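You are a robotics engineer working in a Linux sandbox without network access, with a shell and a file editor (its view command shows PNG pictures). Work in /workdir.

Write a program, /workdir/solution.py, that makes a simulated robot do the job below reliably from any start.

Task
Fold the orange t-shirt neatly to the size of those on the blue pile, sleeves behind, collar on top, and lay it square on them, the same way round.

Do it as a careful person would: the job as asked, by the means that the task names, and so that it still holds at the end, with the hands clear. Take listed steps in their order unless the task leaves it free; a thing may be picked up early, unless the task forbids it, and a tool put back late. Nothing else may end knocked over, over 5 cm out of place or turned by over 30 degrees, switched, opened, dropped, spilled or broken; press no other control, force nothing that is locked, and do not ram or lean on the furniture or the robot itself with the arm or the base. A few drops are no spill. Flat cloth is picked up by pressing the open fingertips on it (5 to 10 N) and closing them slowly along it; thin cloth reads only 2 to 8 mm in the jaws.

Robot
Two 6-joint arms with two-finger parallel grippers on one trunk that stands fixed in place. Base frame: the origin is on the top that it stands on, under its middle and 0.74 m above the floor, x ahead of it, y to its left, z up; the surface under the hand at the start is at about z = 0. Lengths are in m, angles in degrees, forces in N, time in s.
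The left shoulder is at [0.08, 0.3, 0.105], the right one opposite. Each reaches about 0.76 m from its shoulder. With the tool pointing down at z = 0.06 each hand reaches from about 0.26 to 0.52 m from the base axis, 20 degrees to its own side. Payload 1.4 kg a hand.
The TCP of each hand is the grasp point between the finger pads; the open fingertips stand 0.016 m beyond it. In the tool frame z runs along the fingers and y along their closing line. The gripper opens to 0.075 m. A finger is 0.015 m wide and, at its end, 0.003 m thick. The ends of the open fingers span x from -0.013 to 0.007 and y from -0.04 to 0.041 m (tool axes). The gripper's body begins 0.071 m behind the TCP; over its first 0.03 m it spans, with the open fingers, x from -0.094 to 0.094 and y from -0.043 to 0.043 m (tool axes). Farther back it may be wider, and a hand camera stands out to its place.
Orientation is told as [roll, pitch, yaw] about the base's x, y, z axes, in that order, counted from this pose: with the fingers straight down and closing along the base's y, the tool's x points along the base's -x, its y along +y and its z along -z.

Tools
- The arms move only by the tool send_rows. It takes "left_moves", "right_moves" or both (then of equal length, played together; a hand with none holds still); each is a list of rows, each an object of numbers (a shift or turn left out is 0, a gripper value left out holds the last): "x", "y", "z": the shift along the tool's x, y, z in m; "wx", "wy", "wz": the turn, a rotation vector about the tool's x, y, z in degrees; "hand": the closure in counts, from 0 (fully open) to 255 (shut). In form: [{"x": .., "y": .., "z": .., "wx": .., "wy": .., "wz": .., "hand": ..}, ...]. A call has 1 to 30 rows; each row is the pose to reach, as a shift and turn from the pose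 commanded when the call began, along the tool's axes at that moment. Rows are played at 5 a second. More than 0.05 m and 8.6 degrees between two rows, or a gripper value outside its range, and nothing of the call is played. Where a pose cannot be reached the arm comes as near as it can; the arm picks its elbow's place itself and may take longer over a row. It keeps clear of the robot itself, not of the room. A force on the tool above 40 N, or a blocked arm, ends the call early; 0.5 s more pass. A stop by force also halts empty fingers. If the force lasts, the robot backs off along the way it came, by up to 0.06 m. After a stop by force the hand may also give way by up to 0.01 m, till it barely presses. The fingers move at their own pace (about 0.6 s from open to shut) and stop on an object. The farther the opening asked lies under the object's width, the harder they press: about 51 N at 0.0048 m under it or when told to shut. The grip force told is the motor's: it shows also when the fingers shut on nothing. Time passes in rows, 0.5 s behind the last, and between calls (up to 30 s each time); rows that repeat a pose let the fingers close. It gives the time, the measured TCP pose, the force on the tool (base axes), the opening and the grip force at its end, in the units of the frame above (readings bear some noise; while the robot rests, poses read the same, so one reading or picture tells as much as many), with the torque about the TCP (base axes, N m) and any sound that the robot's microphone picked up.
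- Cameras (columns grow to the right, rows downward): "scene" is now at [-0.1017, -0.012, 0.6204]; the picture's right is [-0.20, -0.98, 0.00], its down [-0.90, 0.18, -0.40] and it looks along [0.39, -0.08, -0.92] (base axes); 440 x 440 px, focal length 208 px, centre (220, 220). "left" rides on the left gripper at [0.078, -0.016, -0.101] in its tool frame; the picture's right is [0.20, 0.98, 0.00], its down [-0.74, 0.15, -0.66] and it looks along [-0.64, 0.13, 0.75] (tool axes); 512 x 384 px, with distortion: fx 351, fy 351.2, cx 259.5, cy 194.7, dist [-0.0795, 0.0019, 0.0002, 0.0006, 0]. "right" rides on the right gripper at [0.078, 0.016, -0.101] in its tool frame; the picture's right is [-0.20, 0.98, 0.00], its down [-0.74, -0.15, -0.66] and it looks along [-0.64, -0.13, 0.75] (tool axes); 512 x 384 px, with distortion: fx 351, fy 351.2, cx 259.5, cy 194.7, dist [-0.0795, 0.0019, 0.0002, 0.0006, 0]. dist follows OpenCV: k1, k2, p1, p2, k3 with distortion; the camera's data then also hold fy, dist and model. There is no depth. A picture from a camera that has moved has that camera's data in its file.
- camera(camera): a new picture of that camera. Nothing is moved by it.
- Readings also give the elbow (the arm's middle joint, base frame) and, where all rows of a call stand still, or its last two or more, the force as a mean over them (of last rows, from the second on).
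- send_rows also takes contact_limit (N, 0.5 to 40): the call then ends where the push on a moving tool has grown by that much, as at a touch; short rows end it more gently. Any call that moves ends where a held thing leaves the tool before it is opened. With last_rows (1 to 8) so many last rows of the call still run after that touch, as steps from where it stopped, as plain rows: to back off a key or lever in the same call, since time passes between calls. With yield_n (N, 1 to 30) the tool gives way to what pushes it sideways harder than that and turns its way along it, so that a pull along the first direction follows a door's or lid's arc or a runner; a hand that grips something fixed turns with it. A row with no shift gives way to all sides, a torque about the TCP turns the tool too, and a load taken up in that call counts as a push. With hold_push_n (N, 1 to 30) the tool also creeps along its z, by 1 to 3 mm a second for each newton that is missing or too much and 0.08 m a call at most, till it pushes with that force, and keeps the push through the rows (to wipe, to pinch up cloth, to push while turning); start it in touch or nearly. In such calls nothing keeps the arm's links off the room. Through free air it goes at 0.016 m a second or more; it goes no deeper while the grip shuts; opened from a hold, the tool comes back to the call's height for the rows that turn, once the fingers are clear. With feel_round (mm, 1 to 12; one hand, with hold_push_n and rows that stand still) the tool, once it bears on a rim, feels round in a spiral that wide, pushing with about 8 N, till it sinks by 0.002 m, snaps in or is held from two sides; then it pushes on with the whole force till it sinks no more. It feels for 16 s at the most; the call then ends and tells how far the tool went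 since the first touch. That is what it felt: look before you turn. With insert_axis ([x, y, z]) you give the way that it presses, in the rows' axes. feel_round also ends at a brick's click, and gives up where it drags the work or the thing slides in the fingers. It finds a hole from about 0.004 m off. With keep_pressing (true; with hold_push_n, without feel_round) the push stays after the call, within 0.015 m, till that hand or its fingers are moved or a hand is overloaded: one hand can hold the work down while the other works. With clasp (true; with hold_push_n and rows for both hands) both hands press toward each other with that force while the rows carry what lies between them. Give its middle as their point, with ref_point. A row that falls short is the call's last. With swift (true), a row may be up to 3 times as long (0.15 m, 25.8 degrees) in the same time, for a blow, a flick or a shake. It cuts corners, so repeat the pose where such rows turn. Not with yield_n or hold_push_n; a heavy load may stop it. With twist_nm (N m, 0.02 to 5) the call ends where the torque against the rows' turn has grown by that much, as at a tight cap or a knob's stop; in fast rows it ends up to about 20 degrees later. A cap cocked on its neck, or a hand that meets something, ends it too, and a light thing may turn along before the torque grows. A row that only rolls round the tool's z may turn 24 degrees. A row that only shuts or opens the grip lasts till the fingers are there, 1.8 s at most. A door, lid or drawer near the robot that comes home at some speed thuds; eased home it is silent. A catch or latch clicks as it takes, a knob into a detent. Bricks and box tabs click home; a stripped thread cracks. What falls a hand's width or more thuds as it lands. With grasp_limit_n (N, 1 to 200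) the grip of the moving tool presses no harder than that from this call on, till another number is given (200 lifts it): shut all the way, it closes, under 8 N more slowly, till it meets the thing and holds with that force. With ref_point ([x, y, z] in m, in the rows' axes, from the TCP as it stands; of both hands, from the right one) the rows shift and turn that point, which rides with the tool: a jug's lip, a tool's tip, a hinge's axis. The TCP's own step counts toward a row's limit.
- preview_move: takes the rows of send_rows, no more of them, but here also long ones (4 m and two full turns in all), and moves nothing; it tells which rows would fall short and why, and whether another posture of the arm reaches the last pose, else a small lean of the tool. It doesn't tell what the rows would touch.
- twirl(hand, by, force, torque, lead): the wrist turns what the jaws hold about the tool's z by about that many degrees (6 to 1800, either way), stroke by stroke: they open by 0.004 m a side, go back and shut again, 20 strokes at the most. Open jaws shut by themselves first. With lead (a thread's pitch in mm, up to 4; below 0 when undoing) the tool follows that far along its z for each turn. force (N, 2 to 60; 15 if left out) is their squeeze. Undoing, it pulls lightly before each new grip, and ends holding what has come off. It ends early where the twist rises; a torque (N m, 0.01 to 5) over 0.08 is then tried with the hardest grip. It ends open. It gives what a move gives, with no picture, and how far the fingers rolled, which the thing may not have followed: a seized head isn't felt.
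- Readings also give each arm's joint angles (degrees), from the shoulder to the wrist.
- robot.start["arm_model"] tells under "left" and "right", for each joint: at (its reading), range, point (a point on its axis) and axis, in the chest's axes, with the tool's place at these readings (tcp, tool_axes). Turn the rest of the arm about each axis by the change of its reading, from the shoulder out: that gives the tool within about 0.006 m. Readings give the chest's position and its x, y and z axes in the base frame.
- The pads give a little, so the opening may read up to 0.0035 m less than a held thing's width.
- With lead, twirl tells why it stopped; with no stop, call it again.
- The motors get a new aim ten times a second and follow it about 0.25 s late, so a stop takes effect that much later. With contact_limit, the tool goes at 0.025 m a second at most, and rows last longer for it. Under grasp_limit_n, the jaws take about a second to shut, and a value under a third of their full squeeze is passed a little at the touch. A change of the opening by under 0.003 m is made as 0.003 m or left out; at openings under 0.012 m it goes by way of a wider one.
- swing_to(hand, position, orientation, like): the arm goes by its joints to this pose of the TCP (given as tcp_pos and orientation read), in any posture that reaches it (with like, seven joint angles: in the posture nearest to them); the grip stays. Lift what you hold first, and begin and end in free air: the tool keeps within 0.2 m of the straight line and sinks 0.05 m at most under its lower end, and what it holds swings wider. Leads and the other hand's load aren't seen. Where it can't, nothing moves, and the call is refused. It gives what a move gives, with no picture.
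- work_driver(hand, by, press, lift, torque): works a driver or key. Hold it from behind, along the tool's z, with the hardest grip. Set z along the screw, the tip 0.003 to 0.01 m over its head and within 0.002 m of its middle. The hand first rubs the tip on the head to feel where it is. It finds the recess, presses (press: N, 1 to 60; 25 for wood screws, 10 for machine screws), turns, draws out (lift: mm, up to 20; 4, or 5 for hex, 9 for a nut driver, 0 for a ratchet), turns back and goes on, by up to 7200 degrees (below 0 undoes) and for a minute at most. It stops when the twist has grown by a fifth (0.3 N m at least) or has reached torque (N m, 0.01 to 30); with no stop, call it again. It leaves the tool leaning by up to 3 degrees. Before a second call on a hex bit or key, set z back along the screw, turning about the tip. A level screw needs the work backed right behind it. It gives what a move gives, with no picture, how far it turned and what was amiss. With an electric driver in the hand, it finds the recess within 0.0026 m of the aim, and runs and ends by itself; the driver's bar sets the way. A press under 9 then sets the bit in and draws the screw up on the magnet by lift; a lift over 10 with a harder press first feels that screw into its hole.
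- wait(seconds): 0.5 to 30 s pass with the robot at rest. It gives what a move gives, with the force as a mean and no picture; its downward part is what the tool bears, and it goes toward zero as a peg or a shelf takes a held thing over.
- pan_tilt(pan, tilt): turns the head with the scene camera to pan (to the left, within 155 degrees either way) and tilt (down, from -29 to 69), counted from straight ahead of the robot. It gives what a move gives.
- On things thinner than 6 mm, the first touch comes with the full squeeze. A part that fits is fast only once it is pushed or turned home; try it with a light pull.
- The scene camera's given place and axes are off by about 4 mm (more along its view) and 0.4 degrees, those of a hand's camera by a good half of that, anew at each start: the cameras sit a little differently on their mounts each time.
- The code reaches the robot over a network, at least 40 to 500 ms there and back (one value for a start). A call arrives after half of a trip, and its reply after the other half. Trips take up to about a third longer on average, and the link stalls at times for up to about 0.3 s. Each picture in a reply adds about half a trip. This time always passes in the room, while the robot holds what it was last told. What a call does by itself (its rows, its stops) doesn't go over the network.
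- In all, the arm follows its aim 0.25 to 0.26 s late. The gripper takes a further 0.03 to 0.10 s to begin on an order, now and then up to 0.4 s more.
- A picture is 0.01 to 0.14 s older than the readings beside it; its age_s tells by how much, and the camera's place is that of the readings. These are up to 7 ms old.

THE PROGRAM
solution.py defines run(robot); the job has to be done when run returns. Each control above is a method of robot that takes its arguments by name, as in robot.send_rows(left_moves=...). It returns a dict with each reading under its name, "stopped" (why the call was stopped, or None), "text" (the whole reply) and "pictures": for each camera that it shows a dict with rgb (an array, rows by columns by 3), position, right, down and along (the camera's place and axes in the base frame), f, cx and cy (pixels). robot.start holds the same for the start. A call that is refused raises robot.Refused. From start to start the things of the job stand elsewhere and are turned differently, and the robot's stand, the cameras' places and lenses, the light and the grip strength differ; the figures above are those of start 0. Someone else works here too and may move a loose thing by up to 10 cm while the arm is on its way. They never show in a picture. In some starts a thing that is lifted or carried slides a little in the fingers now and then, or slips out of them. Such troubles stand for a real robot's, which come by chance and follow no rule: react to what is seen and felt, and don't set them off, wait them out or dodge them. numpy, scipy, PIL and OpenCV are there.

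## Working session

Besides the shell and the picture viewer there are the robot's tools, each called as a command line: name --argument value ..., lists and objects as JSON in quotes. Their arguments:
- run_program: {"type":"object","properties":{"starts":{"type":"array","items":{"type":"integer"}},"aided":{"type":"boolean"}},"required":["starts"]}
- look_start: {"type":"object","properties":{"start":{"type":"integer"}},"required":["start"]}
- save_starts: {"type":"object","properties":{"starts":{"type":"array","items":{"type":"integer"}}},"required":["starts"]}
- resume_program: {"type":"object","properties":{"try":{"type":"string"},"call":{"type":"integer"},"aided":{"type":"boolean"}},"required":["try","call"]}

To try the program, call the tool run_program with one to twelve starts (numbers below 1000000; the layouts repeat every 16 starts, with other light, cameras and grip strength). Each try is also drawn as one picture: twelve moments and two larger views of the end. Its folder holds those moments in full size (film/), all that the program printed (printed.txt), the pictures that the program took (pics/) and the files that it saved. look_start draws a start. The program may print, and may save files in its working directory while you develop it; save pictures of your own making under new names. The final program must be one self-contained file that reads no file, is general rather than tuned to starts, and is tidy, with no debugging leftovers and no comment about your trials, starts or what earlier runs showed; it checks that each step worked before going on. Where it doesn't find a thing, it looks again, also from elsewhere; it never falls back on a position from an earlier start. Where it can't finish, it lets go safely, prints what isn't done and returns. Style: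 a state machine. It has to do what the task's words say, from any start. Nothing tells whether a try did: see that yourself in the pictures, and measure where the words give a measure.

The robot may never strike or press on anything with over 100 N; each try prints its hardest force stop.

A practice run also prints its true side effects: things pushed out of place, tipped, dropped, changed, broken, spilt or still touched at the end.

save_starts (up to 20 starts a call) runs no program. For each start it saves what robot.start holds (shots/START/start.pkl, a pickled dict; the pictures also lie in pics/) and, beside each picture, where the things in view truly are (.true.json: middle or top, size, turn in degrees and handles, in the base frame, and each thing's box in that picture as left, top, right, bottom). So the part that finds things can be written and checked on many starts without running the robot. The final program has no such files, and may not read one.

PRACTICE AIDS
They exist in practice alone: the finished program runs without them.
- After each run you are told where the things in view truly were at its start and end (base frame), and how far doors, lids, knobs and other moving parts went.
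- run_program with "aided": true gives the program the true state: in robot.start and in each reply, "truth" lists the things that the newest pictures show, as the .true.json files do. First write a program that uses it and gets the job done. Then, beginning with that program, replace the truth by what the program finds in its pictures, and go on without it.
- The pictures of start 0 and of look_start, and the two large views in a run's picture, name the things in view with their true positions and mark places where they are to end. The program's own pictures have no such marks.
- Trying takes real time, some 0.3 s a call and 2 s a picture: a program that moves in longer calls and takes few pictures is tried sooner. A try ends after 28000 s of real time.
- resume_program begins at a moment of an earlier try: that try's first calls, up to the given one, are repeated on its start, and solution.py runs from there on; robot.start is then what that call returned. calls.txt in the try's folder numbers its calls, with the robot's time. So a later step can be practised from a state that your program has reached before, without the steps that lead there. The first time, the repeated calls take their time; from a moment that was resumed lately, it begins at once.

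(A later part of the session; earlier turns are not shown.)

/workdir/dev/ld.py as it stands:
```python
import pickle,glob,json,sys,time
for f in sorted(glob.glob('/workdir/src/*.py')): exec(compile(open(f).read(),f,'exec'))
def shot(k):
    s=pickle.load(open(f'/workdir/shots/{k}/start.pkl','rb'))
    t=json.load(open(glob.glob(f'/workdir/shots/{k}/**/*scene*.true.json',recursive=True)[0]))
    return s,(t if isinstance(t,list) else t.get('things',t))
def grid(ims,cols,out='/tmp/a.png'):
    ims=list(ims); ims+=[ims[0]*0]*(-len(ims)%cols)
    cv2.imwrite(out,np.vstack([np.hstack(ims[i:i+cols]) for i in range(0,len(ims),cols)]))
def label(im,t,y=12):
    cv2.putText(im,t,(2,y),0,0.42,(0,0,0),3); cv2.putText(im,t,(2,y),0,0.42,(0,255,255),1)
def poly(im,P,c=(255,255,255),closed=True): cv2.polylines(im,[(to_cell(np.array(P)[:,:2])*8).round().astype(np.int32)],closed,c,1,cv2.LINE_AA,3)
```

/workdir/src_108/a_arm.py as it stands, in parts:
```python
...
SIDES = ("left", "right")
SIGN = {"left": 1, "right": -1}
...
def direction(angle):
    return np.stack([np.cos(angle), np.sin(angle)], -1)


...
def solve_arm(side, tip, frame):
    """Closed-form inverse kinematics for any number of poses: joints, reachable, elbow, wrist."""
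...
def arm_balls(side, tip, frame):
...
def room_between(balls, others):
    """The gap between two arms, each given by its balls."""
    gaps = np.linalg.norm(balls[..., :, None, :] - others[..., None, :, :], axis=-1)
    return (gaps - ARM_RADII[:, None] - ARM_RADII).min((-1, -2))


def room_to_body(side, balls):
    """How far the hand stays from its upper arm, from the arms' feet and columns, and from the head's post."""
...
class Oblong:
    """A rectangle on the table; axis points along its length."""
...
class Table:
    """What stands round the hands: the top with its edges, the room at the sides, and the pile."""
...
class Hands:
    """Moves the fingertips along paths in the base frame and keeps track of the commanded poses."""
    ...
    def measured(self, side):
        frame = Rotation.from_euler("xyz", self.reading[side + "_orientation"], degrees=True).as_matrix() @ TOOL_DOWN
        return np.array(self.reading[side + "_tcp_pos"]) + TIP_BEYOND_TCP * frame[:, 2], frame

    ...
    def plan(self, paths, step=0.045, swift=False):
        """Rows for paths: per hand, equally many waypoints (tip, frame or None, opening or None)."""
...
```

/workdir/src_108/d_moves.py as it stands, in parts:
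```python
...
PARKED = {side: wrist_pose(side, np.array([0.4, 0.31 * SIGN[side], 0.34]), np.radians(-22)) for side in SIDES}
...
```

```bash
cd /workdir; grep -n -B6 -A3 "leant" runs/108_start235/log.txt | cut -c1-330; head -5 runs/108_start235/log.txt | cut -c1-300; cat runs/108_start235/printed.txt; sed -n 186,190p runs/108_start235/calls.txt | cut -c1-400
```

```text
359-  185 send_rows t306.4 w1608 L [0.1937, 0.0245, 0.0989] F[-0.3, 0.1, 0.1] w0.0603 g0 R [0.3883, -0.2065, 0.094] F[-0.1, -0.6, -2.0] w0.0603 g0 n=4
360-#185 t306 STATE fold_across
361-  186 send_rows t308.2 w1609 L [0.3855, 0.3081, 0.3462] F[-2.3, -1.8, -5.4] w0.0750 g0 R [0.3841, -0.3113, 0.3455] F[1.4, 0.2, 2.5] w0.0750 g0 n=6
362-  187 camera t308.2 w1610 scene oc [[0.42, -0.231, 0.019], [0.388, -0.237, 0.018], [0.284, 0.042, 0.016], [0.193, 0.014, 0.024]] neck [0.21, 0.132, 0.004] open 0.51 top 0.027
363-#187 t308 STRIP [ 0.303 -0.067] 118.0 0.427 x 0.173 fill 0.99 over 0.012
364-#187 t308 crossing cost 0.5 advance 0.13 room 0.027 (-1, 1) tilts [20, 5, 19, 5] rolls [56, -74] q6 [-46, 15, -113, 44]
365:  188 send_rows t314.5 w1617 L [0.3816, -0.0642, 0.0533] F[1.8, -1.0, -0.3] w0.0201 g0 R [0.2626, -0.1362, 0.0559] F[0.6, 1.7, 2.7] w0.0201 g0 n=9 | the right forearm leant on something, up to 8 N
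366-  189 camera t314.5 w1617 left oc [[0.42, -0.231, 0.019], [0.388, -0.237, 0.018], [0.284, 0.042, 0.016], [0.193, 0.014, 0.024]] neck [0.21, 0.132, 0.004] open 0.51 top 0.027
367-#189 t314 shift left [ 0.002 -0.006] fit 0.98 lag [ 0.0019 -0.0042  0.0018] tilt 19
368-  190 camera t314.5 w1618 right oc [[0.42, -0.231, 0.019], [0.388, -0.237, 0.018], [0.284, 0.042, 0.016], [0.193, 0.014, 0.024]] neck [0.21, 0.132, 0.004] open 0.51 top 0.027
--
817-  419 send_rows t706.4 w3003 L [0.2061, 0.0091, 0.1024] F[0.1, -0.2, -1.1] w0.0603 g0 R [0.3991, -0.2201, 0.0878] F[0.1, -0.6, -1.3] w0.0600 g0 n=4
818-#419 t706 STATE fold_across
819-  420 send_rows t708.2 w3004 L [0.382, 0.3131, 0.3477] F[1.4, -1.2, 3.9] w0.0750 g0 R [0.3826, -0.3108, 0.342] F[-2.9, 1.1, -7.2] w0.0750 g0 n=5
820-  421 camera t708.2 w3004 scene oc [[0.436, -0.213, 0.01], [0.359, -0.25, 0.01], [0.29, 0.046, 0.01], [0.201, 0.017, 0.015]] neck [0.199, 0.133, 0.003] open 0.54 top 0.029
821-#421 t708 STRIP [ 0.296 -0.063] 118.0 0.426 x 0.186 fill 0.99 over 0.011
822-#421 t708 crossing cost 0.5 advance 0.13 room 0.029 (-1, 1) tilts [16, 5, 17, 5] rolls [46, -74] q6 [-71, 19, -113, 45]
823:  422 send_rows t711.8 w3007 L [0.3805, -0.0589, 0.0542] F[-0.5, 0.9, -0.5] w0.0201 g0 R [0.2492, -0.1334, 0.0567] F[1.2, 1.1, 2.2] w0.0201 g0 n=8 | the right forearm leant on something, up to 6 N
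824-  423 camera t711.8 w3008 left oc [[0.436, -0.213, 0.01], [0.359, -0.25, 0.01], [0.29, 0.046, 0.01], [0.201, 0.017, 0.015]] neck [0.199, 0.133, 0.003] open 0.54 top 0.029
825-#423 t712 shift left [ 0.    -0.002] fit 0.99 lag [ 0.0008 -0.0032  0.0011] tilt 18
826-  424 camera t711.8 w3008 right oc [[0.436, -0.213, 0.01], [0.359, -0.25, 0.01], [0.29, 0.046, 0.01], [0.201, 0.017, 0.015]] neck [0.199, 0.133, 0.003] open 0.54 top 0.029
--
859-  442 camera t747.2 w3107 scene oc [[0.391, -0.165, 0.008], [0.315, -0.181, 0.007], [0.353, -0.145, 0.005], [0.399, -0.151, 0.011]] neck [0.383, -0.233, 0.002] open 0.3 top 0.043
860-#442 t747 PACKET 0.238 x 0.185 fill 0.97 over 0.010 print True miss 0.326 off [-0.267  0.21 ] turn 31
861-#442 t747 COLLAR 0.005
862-#442 t747 flips [[90], [90]] 0.80 [78. 70.] 58
863-#442 t747 CARRY 0 [ 0.337 -0.146] 107.0 z [0.1   0.22  0.005 0.15 ] cost 0.8 (carry 0.8, as is 0.8) tilts [16, 9] tries 0
864-#442 t747 STATE carry
865:  443 send_rows t753.0 w3113 L [0.3701, -0.0217, 0.083] F[3.1, -0.9, 1.5] w0.0552 g0 R [0.2249, -0.072, 0.0842] F[0.5, 2.8, 2.7] w0.0552 g0 n=5 | the right forearm leant on something, up to 5 N
866-  444 send_rows t754.1 w3115 L [0.3714, -0.0223, 0.0473] F[-12.9, 8.0, -2.9] w0.0552 g0 R [0.2244, -0.0722, 0.0471] F[-0.5, -0.3, 1.5] w0.0552 g0 n=2
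867-  445 camera t754.1 w3116 left oc [[0.391, -0.165, 0.008], [0.315, -0.181, 0.007], [0.353, -0.145, 0.005], [0.399, -0.151, 0.011]] neck [0.383, -0.233, 0.002] open 0.31 top 0.041
868-#445 t754 shift left [-0.006  0.008] fit 0.93 lag [-0.0016  0.0009 -0.0031] tilt 16
#0 t0 STATE assess
  1 send_rows t1.2 w1 L [0.3954, 0.2971, 0.1654] F[7.4, -0.3, 4.1] w0.0750 g0 R [0.3968, -0.2957, 0.1651] F[-7.9, 0.5, -6.2] w0.0750 g0 n=3
  2 swing_to t2.5 w1 L [0.3839, 0.3079, 0.3493] F[-2.1, 1.1, -3.8] w0.0750 g0
  3 swing_to t3.8 w2 R [0.3839, -0.3093, 0.353] F[1.7, 2.3, 5.2] w0.0750 g0
  4 pan_tilt t4.9 w2
CAP
186 308.2 s send_rows
187 308.3 s camera
188 314.5 s send_rows
189 314.6 s camera
190 314.7 s camera
```

```bash
cd /workdir; grep -n -B2 "leant" runs/015_start11/log.txt | cut -c1-330; grep "pile" runs/108_start235/log.txt | head -2 | cut -c1-300; ls runs/108_start235/film runs/108_start235/pics | head -40; ls runs/108_start235/*.png runs/*.png 2>/dev/null | tail -3
```

```text
4-  4 send_rows t80.1 w15 L [0.1891, 0.2394, 0.1556] F[-0.4, -0.9, -4.7] w0.0302 g0 n=6
5-#4 t80 1.3386346974979175 yaw0 tilt45
6:  5 send_rows t82.0 w21 L [0.3931, -0.118, 0.0938] F[-0.5, 2.7, -0.3] w0.0332 g0 n=5 STOP stopped in row 5 (right hand): the arm was blocked; the commanded pose is now the measured one | left hand out of reach, approached as far as the arm can: row 5 (row 5: the arm would meet the other arm; short by 0.03 m and 5.0 degrees) | 
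#5 t5 pile [0.597 0.063] -108.0 0.229 0.189 0.7 {'left': np.float64(0.362), 'right': np.float64(0.44600000000000006)} {'left': np.float64(0.472), 'right': np.float64(0.43600000000000005)}
#217 t372 TRUE mid [ 0.01  -0.001] turn -11 size 0.176 x 0.182 neck [-0.092  0.034] top 0.098 pile [0.594, 0.073] 167.0
runs/108_start235/film:
00_0s.png
01_60s.png
02_106s.png
03_189s.png
04_263s.png
05_338s.png
06_388s.png
07_430s.png
08_523s.png
09_663s.png
10_736s.png
11_773s.png

runs/108_start235/pics:
000_left.json
000_left.png
000_right.json
000_right.png
000_scene.json
000_scene.png
005_scene.json
005_scene.png
031_scene.json
031_scene.png
034_left.json
034_left.png
035_right.json
035_right.png
048_scene.json
048_scene.png
051_left.json
051_left.png
052_right.json
052_right.png
067_scene.json
067_scene.png
070_left.json
070_left.png
071_right.json
runs/108_start235/film.png
```

View /workdir/runs/108_start235/film/05_338s.png

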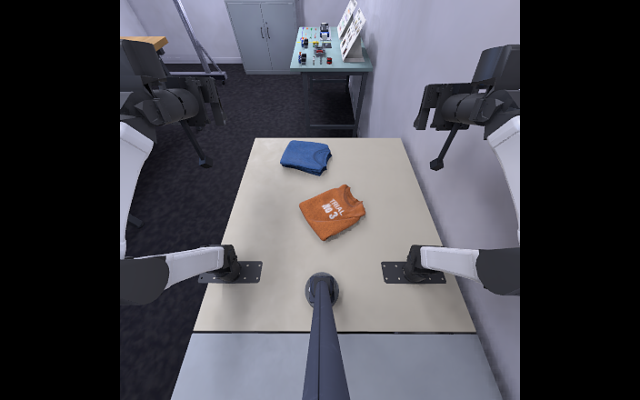

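```bash
cd /workdir; cat dev/dry.py | head -80; cat dev/t_carry.py
```

```text
# dry run with an ideal shirt: checks that every planned move is within reach.  args layout:hold
import sys,os
sys.path.insert(0,'/workdir/dev')
from fake import Fake
exec(open('/workdir/dev/ld.py').read()); exec(open('/workdir/dev/dbg.py').read())
TIME_CAP=150; MOST_TROUBLES=2
import traceback as tb
_T=Trouble.__init__
def _ti(s,*a): _T(s,*a); s.args=(a[0]+" @"+">".join(f.name+str(f.lineno) for f in tb.extract_stack()[-12:-1] if "src" in f.filename),)
Trouble.__init__=_ti
sighted=lambda h,s,spot,*a:spot
real_lay=Held.lay_down; real_fold=fold_over; real_top=top_view; real_track=track_pile; real_go=let_go; real_stroke=stroke; real_init=Job.__init__
W={}
def draw(P,up):
    v=np.full(MAP_SHAPE+(3,),170,np.uint8); v[filled(W['job'].table.pile.corners())]=(40,80,160); v[filled(P)]=(200,90,40)
    if up is not None: v[filled(up)]=(230,230,230)
    return v
def init(self,r): real_init(self,r); W['job']=self
Job.__init__=init
top_view=lambda p,h: W['view'] if 'view' in W else real_top(p,h)
track_pile=lambda p,pile,top: pile
PRINT=np.array([[-.02,.12],[.02,.12],[.02,.15],[-.02,.15]])
def lay(self,l,d):
    real_lay(self,l,d); J=W['job']; st=sys._getframe(1).f_code.co_name
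    O=SHIRT_OUTLINE
    if st in('spread','put_down'): hold=HANDLES[list(HOLDS[W['h']])]
    elif st=='turn_over': hold=HANDLES[list(J.take.hold)]
    else: hold=J.planner.fold_hold; O=O.copy(); O[:,0]=J.planner.first_side*np.minimum(O[:,0]*J.planner.first_side,0.09)
    P,up=as_held(hold,O); W['view']=draw(l.place(P),l.place(as_held(hold,PRINT)[0]) if up else None); W['l']=l
def taut(self,station,step):
    if len(self.sides)==2:
        self.span=W.get('span',0.42) if step>0.03 else self.span+0.01; self.go([station])
Held.pull_taut=taut; Held.lay_down=lay
def fold(h,i,r):
    real_fold(h,i,r); J=W['job']
    if len(r)==2: O=SHIRT_OUTLINE.copy(); O[:,0]=O[:,0].clip(-.09,.09); W['view']=draw(W['l'].place(as_held(J.planner.fold_hold,O)[0]),None)
fold_over=fold
def show(p): W['p']=p; W['view']=draw(p.corners(),Oblong(p.point(0.03,0),p.axis,0.04,0.04).corners())
def go(h,sides,gap=0.028):
    if sys._getframe(1).f_code.co_name=='carry': W.setdefault('p0',W['p']); W['trail']=W['job'].way._paths(W['job'].way._way()); show(W['job'].goal())
    elif gap>0.03 and len(sides)==2: a=-W['job'].down; show(Oblong((h.tip('left')+h.tip('right'))[:2]/2+0.0675*a,a,0.225,0.19))
    real_go(h,sides,gap)
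let_go=go
def stroke(h,side,grip,end,turn,above):
    real_stroke(h,side,grip,end,turn,above); W.setdefault('p0',W['p'])
    if above<0: show(W['p'].moved(end,direction(heading(W['p'].axis)+turn/1.1))); W['p1']=W['p']
seen_on_pile=lambda p,h,g,t:g.moved(g.point(-0.012,0.008),g.axis+0.04*left_of(g.axis))
real_cc=choose_crossing
def choose_crossing(h,p,s): W['strip']=s; return real_cc(h,p,s)
def one(a):
    st,h=(a.split(':')+['0'])[:2]; W.clear(); W["span"]=[0.25,0.34,0.45,0.5][(int(st)+int(h))%4]; W['h']=int(h)
    d=f'/tmp/fk_start{st}_{h}'; os.makedirs(d,exist_ok=True); os.chdir(d); os.system('rm -f *.jpg *.pkl')
    f=Fake(int(st)); t0=time.process_time(); out=sys.stdout; sys.stdout=open(os.devnull,'w'); run(f); sys.stdout=out
    L=open('log.txt').read().split('\n')
    print(a,'clock',round(f.r['clock']),'cpu %.0f'%(time.process_time()-t0),' '.join(g.split('_')[1] for g in sorted(glob.glob('t*.jpg')) if 'watch' not in g).replace('.jpg',''),'|',L[-2].split()[-1],'|',' '.join(' '.join(l.split()[2:]) for l in L if ' crossing' in l or ' CARRY' in l),*{'\n     '+' '.join(l.split()[2:]) for l in L if 'TROUBLE' in l or 'Error' in l},flush=True)
    im=np.full(MAP_SHAPE+(3,),60,np.uint8); T=W['job'].table
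    poly(im,[[0,T.edge['left']],[T.far,T.edge['left']],[T.far,-T.edge['right']],[0,-T.edge['right']]],(120,120,120))
    for o in ROBOT_FEET: poly(im,o.corners(),(200,200,200))
    poly(im,T.pile.corners(),(255,100,0))
    if 'strip' in W: poly(im,W['strip'].corners(),(0,255,255))
    if 'p0' in W:
        poly(im,W['p0'].corners(),(0,140,255))
        if 'p1' in W: poly(im,W['p1'].corners(),(0,255,0))
        if 'trail' in W:
            for a_,b_ in zip(*W['trail'].values()): poly(im,[a_[0],b_[0]],(150,150,250),False)
    im=cv2.resize(im[60:410,60:540],None,fx=0.9,fy=0.9,interpolation=cv2.INTER_AREA); label(im,a); return im
if __name__=='__main__':
    import multiprocessing as mp
    with mp.Pool(min(os.cpu_count(),8)) as p: grid(p.map(one,sys.argv[1:],1),4)
# carry planning from the usual packet poses in all layouts
import sys,os; sys.path.insert(0,'/workdir/dev')
from fake import Fake
exec(open('/workdir/dev/t_two.py').read().split('A=np.radians')[0]); exec(open('/workdir/dev/dbg.py').read())
def one(k):
    s,T=setup(k); d=f'/tmp/fk_start{k}_c'; os.makedirs(d,exist_ok=True); os.chdir(d)
    r=Spy(Fake(k)); H=Hands(r,T); park(H); f=f'/tmp/planner{k}.pkl'
    if os.path.exists(f) and not os.environ.get('NEW'): P=pickle.load(open(f,'rb')); P.hands=H
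    else: P=Planner(H); P.hands=None; pickle.dump(P,open(f,'wb')); P.hands=H
    mid,neck=P.fold_lay.place(as_held(P.fold_hold,np.array([[0,SHIRT_LENGTH/2],[0,0]]))[0]); strip=Oblong(mid,neck-mid,0.42,0.186)
    grips,ends,rolls,frames=choose_crossing(H,P,strip); p=Oblong(ends[:,1].mean(0)+0.0675*strip.axis,strip.axis,0.226,0.186)
    g=p.moved(T.pile.centre,-T.pile.axis); t0=time.process_time()
    im=np.full(MAP_SHAPE+(3,),60,np.uint8); poly(im,[[0,T.edge['left']],[T.far,T.edge['left']],[T.far,-T.edge['right']],[0,-T.edge['right']]],(120,120,120))
    for o in ROBOT_FEET: poly(im,o.corners(),(200,200,200))
    poly(im,T.pile.corners(),(255,100,0)); poly(im,p.corners()[[1,2,3,0]],(0,140,255),False)
    try:
        for n in range(4):
            w=choose_carry(H,P,p,g,n<3)
            if isinstance(w,Carry): break
            stroke(H,w.side,w.grip,w.place.centre,w.turn,-0.008); park(H)
            p=w.place.moved(w.place.centre+np.random.RandomState(k).normal(0,0.008,2),w.place.axis); poly(im,p.corners()[[1,2,3,0]],(0,255,0),False)
        for a,b in zip(*w._paths(w._way()).values()): poly(im,[a[0],b[0]],(150,150,250),False)
        global sighted; sighted=lambda h,s,spot,*a:spot
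        pinch(H,w.grips,None); P_=w._paths(w._way()); rows=H.plan(P_,0.035); w.bring(); w.adjust(g.moved(g.point(-0.015,0.01),g.axis+0.06*left_of(g.axis))); let_go(H,SIDES,0.035); park(H)
        B=np.c_[at(g.axis,0),at(left_of(g.axis),0),UPRIGHT]
        r.note('rows',len(rows['left']),*['| %s twist %s tilt %.0f joints %s'%(s[0],(Rotation.from_matrix(rows[s][-1][1]@P_[s][-1][1].T).as_rotvec(degrees=True)@B).round(),np.degrees(np.arccos(-rows[s][-1][1][2,2])),np.degrees(solve_arm(s,*rows[s][-1][:2])[0][3:]).round()) for s in SIDES],'turning',[int(np.degrees(sum(Rotation.from_matrix(a[1].T@b[1]).magnitude() for a,b in zip(rows[s],rows[s][1:])))) for s in SIDES])
    except Trouble as e: r.note('TROUBLE',e)
    L=[' '.join(l.split()[2:]) for l in open('log.txt') if l[0]=='#' and any(w in l for w in('CARRY','TROUBLE','rows')+(('no carry','flips') if os.environ.get('V') else ()))]
    print(k,'cpu %.0f'%(time.process_time()-t0),'\n    '.join(L),flush=True)
    im=cv2.resize(im[40:410,60:540],None,fx=0.72,fy=0.72,interpolation=cv2.INTER_AREA); label(im,str(k)); return im
if __name__=='__main__':
    import multiprocessing as mp
    with mp.Pool(2) as p: grid(p.map(one,[int(a) for a in sys.argv[1:]] or range(16),1),4)
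```

```bash
cd /workdir; cat dev/ld.py; python3 - <<'E'
import pickle,glob,numpy as np
exec(open('/workdir/dev/ld.py').read())
T=Table(); T.pile=Oblong((0.597,0.063),direction(np.radians(-108.)),0.229,0.189); T.far=.7; T.edge={'left':.362,'right':.446}; T.room={'left':.472,'right':.436}
class R: pass
for n in (189,423,445):
    r=pickle.load(open(f'/workdir/runs/108_start235/cam{n:03d}.pkl','rb'))['read']
    print(n,r['right_elbow'],r['right_joint angles'],r['left_elbow'],r['left_joint angles'])
    rb=R(); rb.start=r; H=Hands(rb,T); end={s:H.measured(s) for s in SIDES}; H.aim=dict(PARKED)
    rows=H.plan({s:[(end[s][0]+[0,0,0.085],end[s][1],None),(*end[s],None)] for s in SIDES},0.12,True)
    for a,b in zip(rows['left'],rows['right']):
        j,_,e,w=solve_arm('right',*b[:2]); B=arm_balls('right',*b[:2]); A=arm_balls('left',*a[:2])
        print('  ',b[0].round(3),np.degrees(j).round(),'elbow',e.round(3),'wrist',w.round(3),'room %.3f body %.3f'%(room_between(A,B),room_to_body('right',B)))
# all readings: elbows furthest out
out=[]
for f in glob.glob('/workdir/runs/108_start*/cam*.pkl'):
    r=pickle.load(open(f,'rb'))['read']
    out.append((r['right_elbow'][1],'R',f[18:])); out.append((-r['left_elbow'][1],'L',f[18:]))
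print(*sorted(out)[:25],sep='\n')
E
grep -h "t5 pile" runs/108_start*/log.txt | sed 's/np.float64//g' | cut -c1-200
```

```text
import pickle,glob,json,sys,time
for f in sorted(glob.glob('/workdir/src/*.py')): exec(compile(open(f).read(),f,'exec'))
def shot(k):
    s=pickle.load(open(f'/workdir/shots/{k}/start.pkl','rb'))
    t=json.load(open(glob.glob(f'/workdir/shots/{k}/**/*scene*.true.json',recursive=True)[0]))
    return s,(t if isinstance(t,list) else t.get('things',t))
def grid(ims,cols,out='/tmp/a.png'):
    ims=list(ims); ims+=[ims[0]*0]*(-len(ims)%cols)
    cv2.imwrite(out,np.vstack([np.hstack(ims[i:i+cols]) for i in range(0,len(ims),cols)]))
def label(im,t,y=12):
    cv2.putText(im,t,(2,y),0,0.42,(0,0,0),3); cv2.putText(im,t,(2,y),0,0.42,(0,255,255),1)
def poly(im,P,c=(255,255,255),closed=True): cv2.polylines(im,[(to_cell(np.array(P)[:,:2])*8).round().astype(np.int32)],closed,c,1,cv2.LINE_AA,3)
#5 t5 pile [0.26  0.231] 30.0 0.229 0.189 0.7 {'left': (0.45599999999999996), 'right': (0.41000000000000003)} {'left': (0.566), 'right': (0.4)}
#5 t5 pile [ 0.395 -0.181] 170.0 0.229 0.189 0.5660000000000001 {'left': (0.5), 'right': (0.364)} {'left': (0.61), 'right': (0.474)}
#5 t5 pile [ 0.34  -0.278] 156.0 0.229 0.189 0.562 {'left': (0.39799999999999996), 'right': (0.4600000000000001)} {'left': (0.508), 'right': (0.5700000000000001)}
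#5 t5 pile [ 0.349 -0.296] -176.0 0.229 0.189 0.554 {'left': (0.412), 'right': (0.4600000000000001)} {'left': (0.522), 'right': (0.5700000000000001)}
#5 t5 pile [ 0.307 -0.171] 177.0 0.229 0.189 0.516 {'left': (0.5), 'right': (0.368)} {'left': (0.61), 'right': (0.478)}
#5 t5 pile [0.597 0.063] -108.0 0.229 0.189 0.7 {'left': (0.362), 'right': (0.44600000000000006)} {'left': (0.472), 'right': (0.43600000000000005)}
#5 t5 pile [0.246 0.306] -6.0 0.229 0.189 0.7 {'left': (0.45599999999999996), 'right': (0.404)} {'left': (0.566), 'right': (0.394)}
#5 t5 pile [0.256 0.254] 6.0 0.229 0.189 0.7 {'left': (0.46599999999999997), 'right': (0.404)} {'left': (0.576), 'right': (0.394)}Traceback (most recent call last):
  File "<stdin>", line 7, in <module>
KeyError: 'right_elbow'
```

```bash
cd /workdir; python3 - <<'E'
import pickle,glob,numpy as np
exec(open('/workdir/dev/ld.py').read())
T=Table(); T.pile=Oblong((0.597,0.063),direction(np.radians(-108.)),0.229,0.189); T.far=.7; T.edge={'left':.362,'right':.446}; T.room={'left':.472,'right':.436}
class R: pass
for n in (189,423,445):
    r=pickle.load(open(f'/workdir/runs/108_start235/cam{n:03d}.pkl','rb'))['read']
    print(n,list(r))
    rb=R(); rb.start=r; H=Hands(rb,T); end={s:H.measured(s) for s in SIDES}; H.aim=dict(PARKED)
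    rows=H.plan({s:[(end[s][0]+[0,0,0.085],end[s][1],None),(*end[s],None)] for s in SIDES},0.12,True)
    for a,b in zip(rows['left'],rows['right']):
        j,_,e,w=solve_arm('right',*b[:2]); B=arm_balls('right',*b[:2]); A=arm_balls('left',*a[:2])
        print('  ',b[0].round(3),np.degrees(j).round(),'elbow',e.round(3),'wrist',w.round(3),'room %.3f body %.3f'%(room_between(A,B),room_to_body('right',B)))
E
grep -H " pile \[" runs/108_start*/log.txt | grep -v TRUE | sed 's/np.float64//g' | cut -c1-200; python3 - <<'E'
import pickle,json,glob
s=pickle.load(open('/workdir/shots/11/start.pkl','rb')); print(list(s))
t=json.load(open(glob.glob('/workdir/shots/11/**/*scene*.true.json',recursive=True)[0])); print(json.dumps(t)[:2500])
E
```

```text
189 []
runs/108_start224/log.txt:#5 t5 pile [0.26  0.231] 30.0 0.229 0.189 0.7 {'left': (0.45599999999999996), 'right': (0.41000000000000003)} {'left': (0.566), 'right': (0.4)}
runs/108_start225/log.txt:#5 t5 pile [ 0.395 -0.181] 170.0 0.229 0.189 0.5660000000000001 {'left': (0.5), 'right': (0.364)} {'left': (0.61), 'right': (0.474)}
runs/108_start228/log.txt:#5 t6 pile [0.241 0.321] 0.0 0.229 0.189 0.7 {'left': (0.46199999999999997), 'right': (0.396)} {'left': (0.572), 'right': (0.386)}
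runs/108_start230/log.txt:#5 t5 pile [ 0.34  -0.278] 156.0 0.229 0.189 0.562 {'left': (0.39799999999999996), 'right': (0.4600000000000001)} {'left': (0.508), 'right': (0.5700000000000001)}
runs/108_start231/log.txt:#5 t5 pile [ 0.349 -0.296] -176.0 0.229 0.189 0.554 {'left': (0.412), 'right': (0.4600000000000001)} {'left': (0.522), 'right': (0.5700000000000001)}
runs/108_start232/log.txt:#5 t6 pile [ 0.224 -0.11 ] -161.0 0.229 0.189 0.5680000000000001 {'left': (0.5), 'right': (0.368)} {'left': (0.61), 'right': (0.478)}
runs/108_start234/log.txt:#5 t5 pile [ 0.307 -0.171] 177.0 0.229 0.189 0.516 {'left': (0.5), 'right': (0.368)} {'left': (0.61), 'right': (0.478)}
runs/108_start235/log.txt:#5 t5 pile [0.597 0.063] -108.0 0.229 0.189 0.7 {'left': (0.362), 'right': (0.44600000000000006)} {'left': (0.472), 'right': (0.43600000000000005)}
runs/108_start236/log.txt:#5 t5 pile [0.246 0.306] -6.0 0.229 0.189 0.7 {'left': (0.45599999999999996), 'right': (0.404)} {'left': (0.566), 'right': (0.394)}
runs/108_start237/log.txt:#5 t6 pile [ 0.27  -0.289] -163.0 0.229 0.189 0.468 {'left': (0.41), 'right': (0.4640000000000001)} {'left': (0.52), 'right': (0.5740000000000001)}
runs/108_start238/log.txt:#5 t5 pile [0.256 0.254] 6.0 0.229 0.189 0.7 {'left': (0.46599999999999997), 'right': (0.404)} {'left': (0.576), 'right': (0.394)}
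runs/108_start239/log.txt:#5 t6 pile [ 0.278 -0.186] 179.0 0.229 0.189 0.516 {'left': (0.45199999999999996), 'right': (0.42000000000000004)} {'left': (0.5619999999999999), 'right': (0.53)}
['stopped', 'text', 'clock', 'left_tcp_pos', 'left_orientation', 'left_ft_force', 'left_moment', 'left_gripper_width', 'left_grip_force', 'left_joint angles', 'left_elbow', 'right_tcp_pos', 'right_orientation', 'right_ft_force', 'right_moment', 'right_gripper_width', 'right_grip_force', 'right_joint angles', 'right_elbow', 'chest position', 'chest axes', 'head pan, tilt', 'pictures', 'arm_model']
{"time_s": 0.0, "things": [{"name": "orange t-shirt", "centre": [0.16, 0.06, 0.028], "corners": [[0.246, 0.144, 0.013], [0.051, 0.087, 0.011], [0.1, -0.051, 0.008], [0.259, 0.047, 0.038]], "top_z": 0.073, "own_corners": [[0.184, 0.121, 0.002], [0.094, 0.101, 0.002], [0.064, 0.074, 0.001], [0.246, 0.096, 0.001]], "lies_open": 0.21, "neck": [0.13, -0.037, 0.002], "box": [192, 215, 251, 276]}, {"name": "folded blue t-shirt", "centre": [0.587, 0.073, 0.031], "size": [0.189, 0.229, 0.021], "yaw": 165.0, "tilt": 0, "foot_top_z": [0.021, 0.042], "box": [204, 139, 259, 177]}, {"name": "folded blue t-shirt", "centre": [0.587, 0.064, 0.01], "size": [0.189, 0.229, 0.021], "yaw": 162.0, "tilt": 0, "foot_top_z": [-0.002, 0.022], "box": [206, 153, 260, 180]}]}Traceback (most recent call last):
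  File "<stdin>", line 8, in <module>
  File "/workdir/src/a_arm.py", line 253, in __init__
    self.aim = {side: self.measured(side) for side in SIDES}
                      ~~~~~~~~~~~~~^^^^^^
  File "/workdir/src/a_arm.py", line 258, in measured
    frame = Rotation.from_euler("xyz", self.reading[side + "_orientation"], degrees=True).as_matrix() @ TOOL_DOWN
                                       ~~~~~~~~~~~~^^^^^^^^^^^^^^^^^^^^^^^
KeyError: 'left_orientation'
```

```bash
cd /workdir; python3 - <<'E'
import pickle,glob,numpy as np
exec(open('/workdir/dev/ld.py').read())
T=Table(); T.pile=Oblong((0.597,0.063),direction(np.radians(-108.)),0.229,0.189); T.far=.7; T.edge={'left':.362,'right':.446}; T.room={'left':.472,'right':.436}
class R: pass
def pose(n,s):
    p=pickle.load(open(f'/workdir/runs/108_start235/cam{n:03d}.pkl','rb'))['pic']; g=SIGN[s]
    C=np.array([[0.2*g,0.98,0],[-0.74,0.15*g,-0.66],[-0.64,0.13*g,0.75]]).T
    F=Rotation.from_matrix(np.c_[p['right'],p['down'],p['along']]@np.linalg.inv(C)).as_matrix()
    return np.array(p['position'])-F@[0.078,-0.016*g,-0.101-0.016],F
for n in (189,423,445):
    rb=R(); rb.start=shot(11)[0]; H=Hands(rb,T); end={'left':pose(n,'left'),'right':pose(n+1,'right')}; H.aim=dict(PARKED)
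    rows=H.plan({s:[(end[s][0]+[0,0,0.085],end[s][1],None),(*end[s],None)] for s in SIDES},0.12,True); print(n)
    for a,b in zip(rows['left'],rows['right']):
        j,_,e,w=solve_arm('right',*b[:2]); B=arm_balls('right',*b[:2]); A=arm_balls('left',*a[:2])
        print('  ',b[0].round(3),np.degrees(j).round(),'elbow',e.round(3),'wrist',w.round(3),'room %.3f body %.3f'%(room_between(A,B),room_to_body('right',B)))
print(PARKED['right'], solve_arm('right',*PARKED['right']))
E
```

```text
189
   [ 0.376 -0.28   0.302] [  3. -24.  96.  51.  -0.   8.] elbow [-0.029 -0.304  0.346] wrist [ 0.247 -0.291  0.438] room 0.400 body 0.161
   [ 0.352 -0.249  0.264] [  8. -22.  96.  60.  -0.  16.] elbow [-0.018 -0.311  0.35 ] wrist [ 0.253 -0.273  0.421] room 0.322 body 0.143
   [ 0.327 -0.217  0.225] [ 14. -18.  98.  66.  -1.  24.] elbow [-0.001 -0.315  0.356] wrist [ 0.263 -0.249  0.398] room 0.222 body 0.135
   [ 0.301 -0.185  0.185] [ 21. -13. 100.  70.  -1.  32.] elbow [ 0.023 -0.314  0.362] wrist [ 0.275 -0.217  0.368] room 0.123 body 0.135
   [ 0.277 -0.154  0.147] [ 29.  -6. 101.  73.  -1.  39.] elbow [ 0.053 -0.304  0.368] wrist [ 0.285 -0.177  0.333] room 0.041 body 0.143
   [ 0.263 -0.136  0.125] [ 33.  -1. 101.  74.  -1.  44.] elbow [ 0.073 -0.291  0.369] wrist [ 0.29 -0.15  0.31] room 0.041 body 0.145
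   [ 0.263 -0.136  0.04 ] [ 33.   1. 119.  55.  -1.  44.] elbow [ 0.081 -0.286  0.369] wrist [ 0.29  -0.15   0.225] room 0.041 body 0.139
423
   [ 0.371 -0.276  0.299] [  3. -25.  97.  52.  -0.   9.] elbow [-0.03  -0.305  0.345] wrist [ 0.245 -0.289  0.437] room 0.393 body 0.158
   [ 0.341 -0.241  0.257] [  9. -22.  97.  61.  -1.  18.] elbow [-0.019 -0.313  0.349] wrist [ 0.249 -0.269  0.417] room 0.302 body 0.139
   [ 0.311 -0.205  0.213] [ 17. -18.  99.  68.  -1.  27.] elbow [-0.    -0.318  0.356] wrist [ 0.259 -0.24   0.389] room 0.191 body 0.133
   [ 0.28  -0.169  0.169] [ 26. -12. 102.  72.  -1.  37.] elbow [ 0.028 -0.315  0.363] wrist [ 0.269 -0.2    0.353] room 0.089 body 0.137
   [ 0.25  -0.133  0.125] [ 35.  -3. 103.  74.  -1.  46.] elbow [ 0.065 -0.297  0.369] wrist [ 0.276 -0.148  0.31 ] room 0.018 body 0.139
   [ 0.25  -0.133  0.04 ] [ 35.  -1. 121.  55.  -1.  46.] elbow [ 0.072 -0.291  0.369] wrist [ 0.276 -0.148  0.225] room 0.018 body 0.127
445
   [ 0.358 -0.253  0.286] [ 10. -24.  97.  56.  -2.   0.] elbow [-0.027 -0.316  0.346] wrist [ 0.242 -0.268  0.432] room 0.357 body 0.140
   [ 0.314 -0.193  0.229] [ 25. -19.  97.  66.  -4.   1.] elbow [ 0.    -0.328  0.355] wrist [ 0.245 -0.212  0.403] room 0.220 body 0.107
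   [ 0.27  -0.134  0.173] [42. -9. 98. 71. -6.  1.] elbow [ 0.046 -0.313  0.366] wrist [ 0.244 -0.132  0.358] room 0.081 body 0.090
   [ 0.226 -0.074  0.116] [59.  9. 94. 75. -8.  1.] elbow [ 0.091 -0.249  0.366] wrist [ 0.223 -0.03   0.298] room 0.014 body 0.087
   [ 0.226 -0.074  0.031] [ 59.  11. 110.  56.  -8.   1.] elbow [ 0.097 -0.239  0.364] wrist [ 0.223 -0.03   0.213] room 0.014 body 0.103
(array([ 0.4 , -0.31,  0.34]), array([[-0.37444467,  0.02939905,  0.92678308],
       [ 0.01101308,  0.99956775, -0.02725833],
       [-0.92718385,  0.        , -0.37460659]])) (array([-2.94032882e-02, -4.48606589e-01,  1.70025080e+00,  7.03124555e-01,
       -6.93889390e-18,  1.73472348e-18]), np.True_, array([-0.0344587 , -0.2972218 ,  0.34287781]), array([ 0.24780104, -0.30552356,  0.44897449]))
```

```bash
cd /workdir; grep -n "leant" runs/015_start11/log.txt | cut -c1-900; sed -n 1,6p runs/015_start11/log.txt | cut -c1-300; ls runs | grep -E "start(11|27|43|59|75|91|219|235)$" | tr '\n' ' '; python3 - <<'E'
import cv2,numpy as np
a=cv2.imread('/workdir/runs/108_start235/film.png'); print(a.shape)
b=[cv2.resize(cv2.imread(f'/workdir/runs/108_start235/pics/{n}_scene.png'),(640,640)) for n in ('000','005')]
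cv2.imwrite('/tmp/a.png',np.hstack(b))
E
```

```text
6:  5 send_rows t82.0 w21 L [0.3931, -0.118, 0.0938] F[-0.5, 2.7, -0.3] w0.0332 g0 n=5 STOP stopped in row 5 (right hand): the arm was blocked; the commanded pose is now the measured one | left hand out of reach, approached as far as the arm can: row 5 (row 5: the arm would meet the other arm; short by 0.03 m and 5.0 degrees) | the left forearm leant on something, up to 11 N | stops so far: 1 | stopped in row 5 (right hand): the arm was blocked; the commanded pose is now the measured one
  1 wait t76.7 w3
  2 swing_to t77.5 w6 L [0.1893, 0.2362, 0.0664] F[-2.0, 0.9, -2.2] w0.0038 g13
  3 swing_to t78.2 w9 R [0.1904, -0.2353, 0.0665] F[-0.9, -0.2, -0.2] w0.0029 g51
  4 send_rows t80.1 w15 L [0.1891, 0.2394, 0.1556] F[-0.4, -0.9, -4.7] w0.0302 g0 n=6
#4 t80 1.3386346974979175 yaw0 tilt45
  5 send_rows t82.0 w21 L [0.3931, -0.118, 0.0938] F[-0.5, 2.7, -0.3] w0.0332 g0 n=5 STOP stopped in row 5 (right hand): the arm was blocked; the commanded pose is now the measured one | left hand out of reach, approached as far as the arm can: row 5 (row 5: the arm would meet the other arm; short b
005_start11 007_start11 015_start11 017_start11 018_start11 019_start11 020_start11 021_start11 022_start11 023_start11 024_start11 025_start11 026_start11 027_start11 028_start11 029_start11 030_start11 031_start11 032_start11 033_start11 034_start11 035_start11 036_start11 037_start11 038_start11 039_start11 040_start11 041_start11 042_start11 043_start11 044_start11 045_start11 046_start11 047_start11 048_start11 049_start11 050_start11 051_start11 052_start11 053_start11 054_start11 055_start11 056_start11 057_start11 059_start11 060_start11 061_start11 062_start11 063_start11 064_start11 065_start11 066_start11 067_start27 068_start43 082_start59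 096_start75 098_start91 106_start219 108_start235 (1000, 1280, 3)
```

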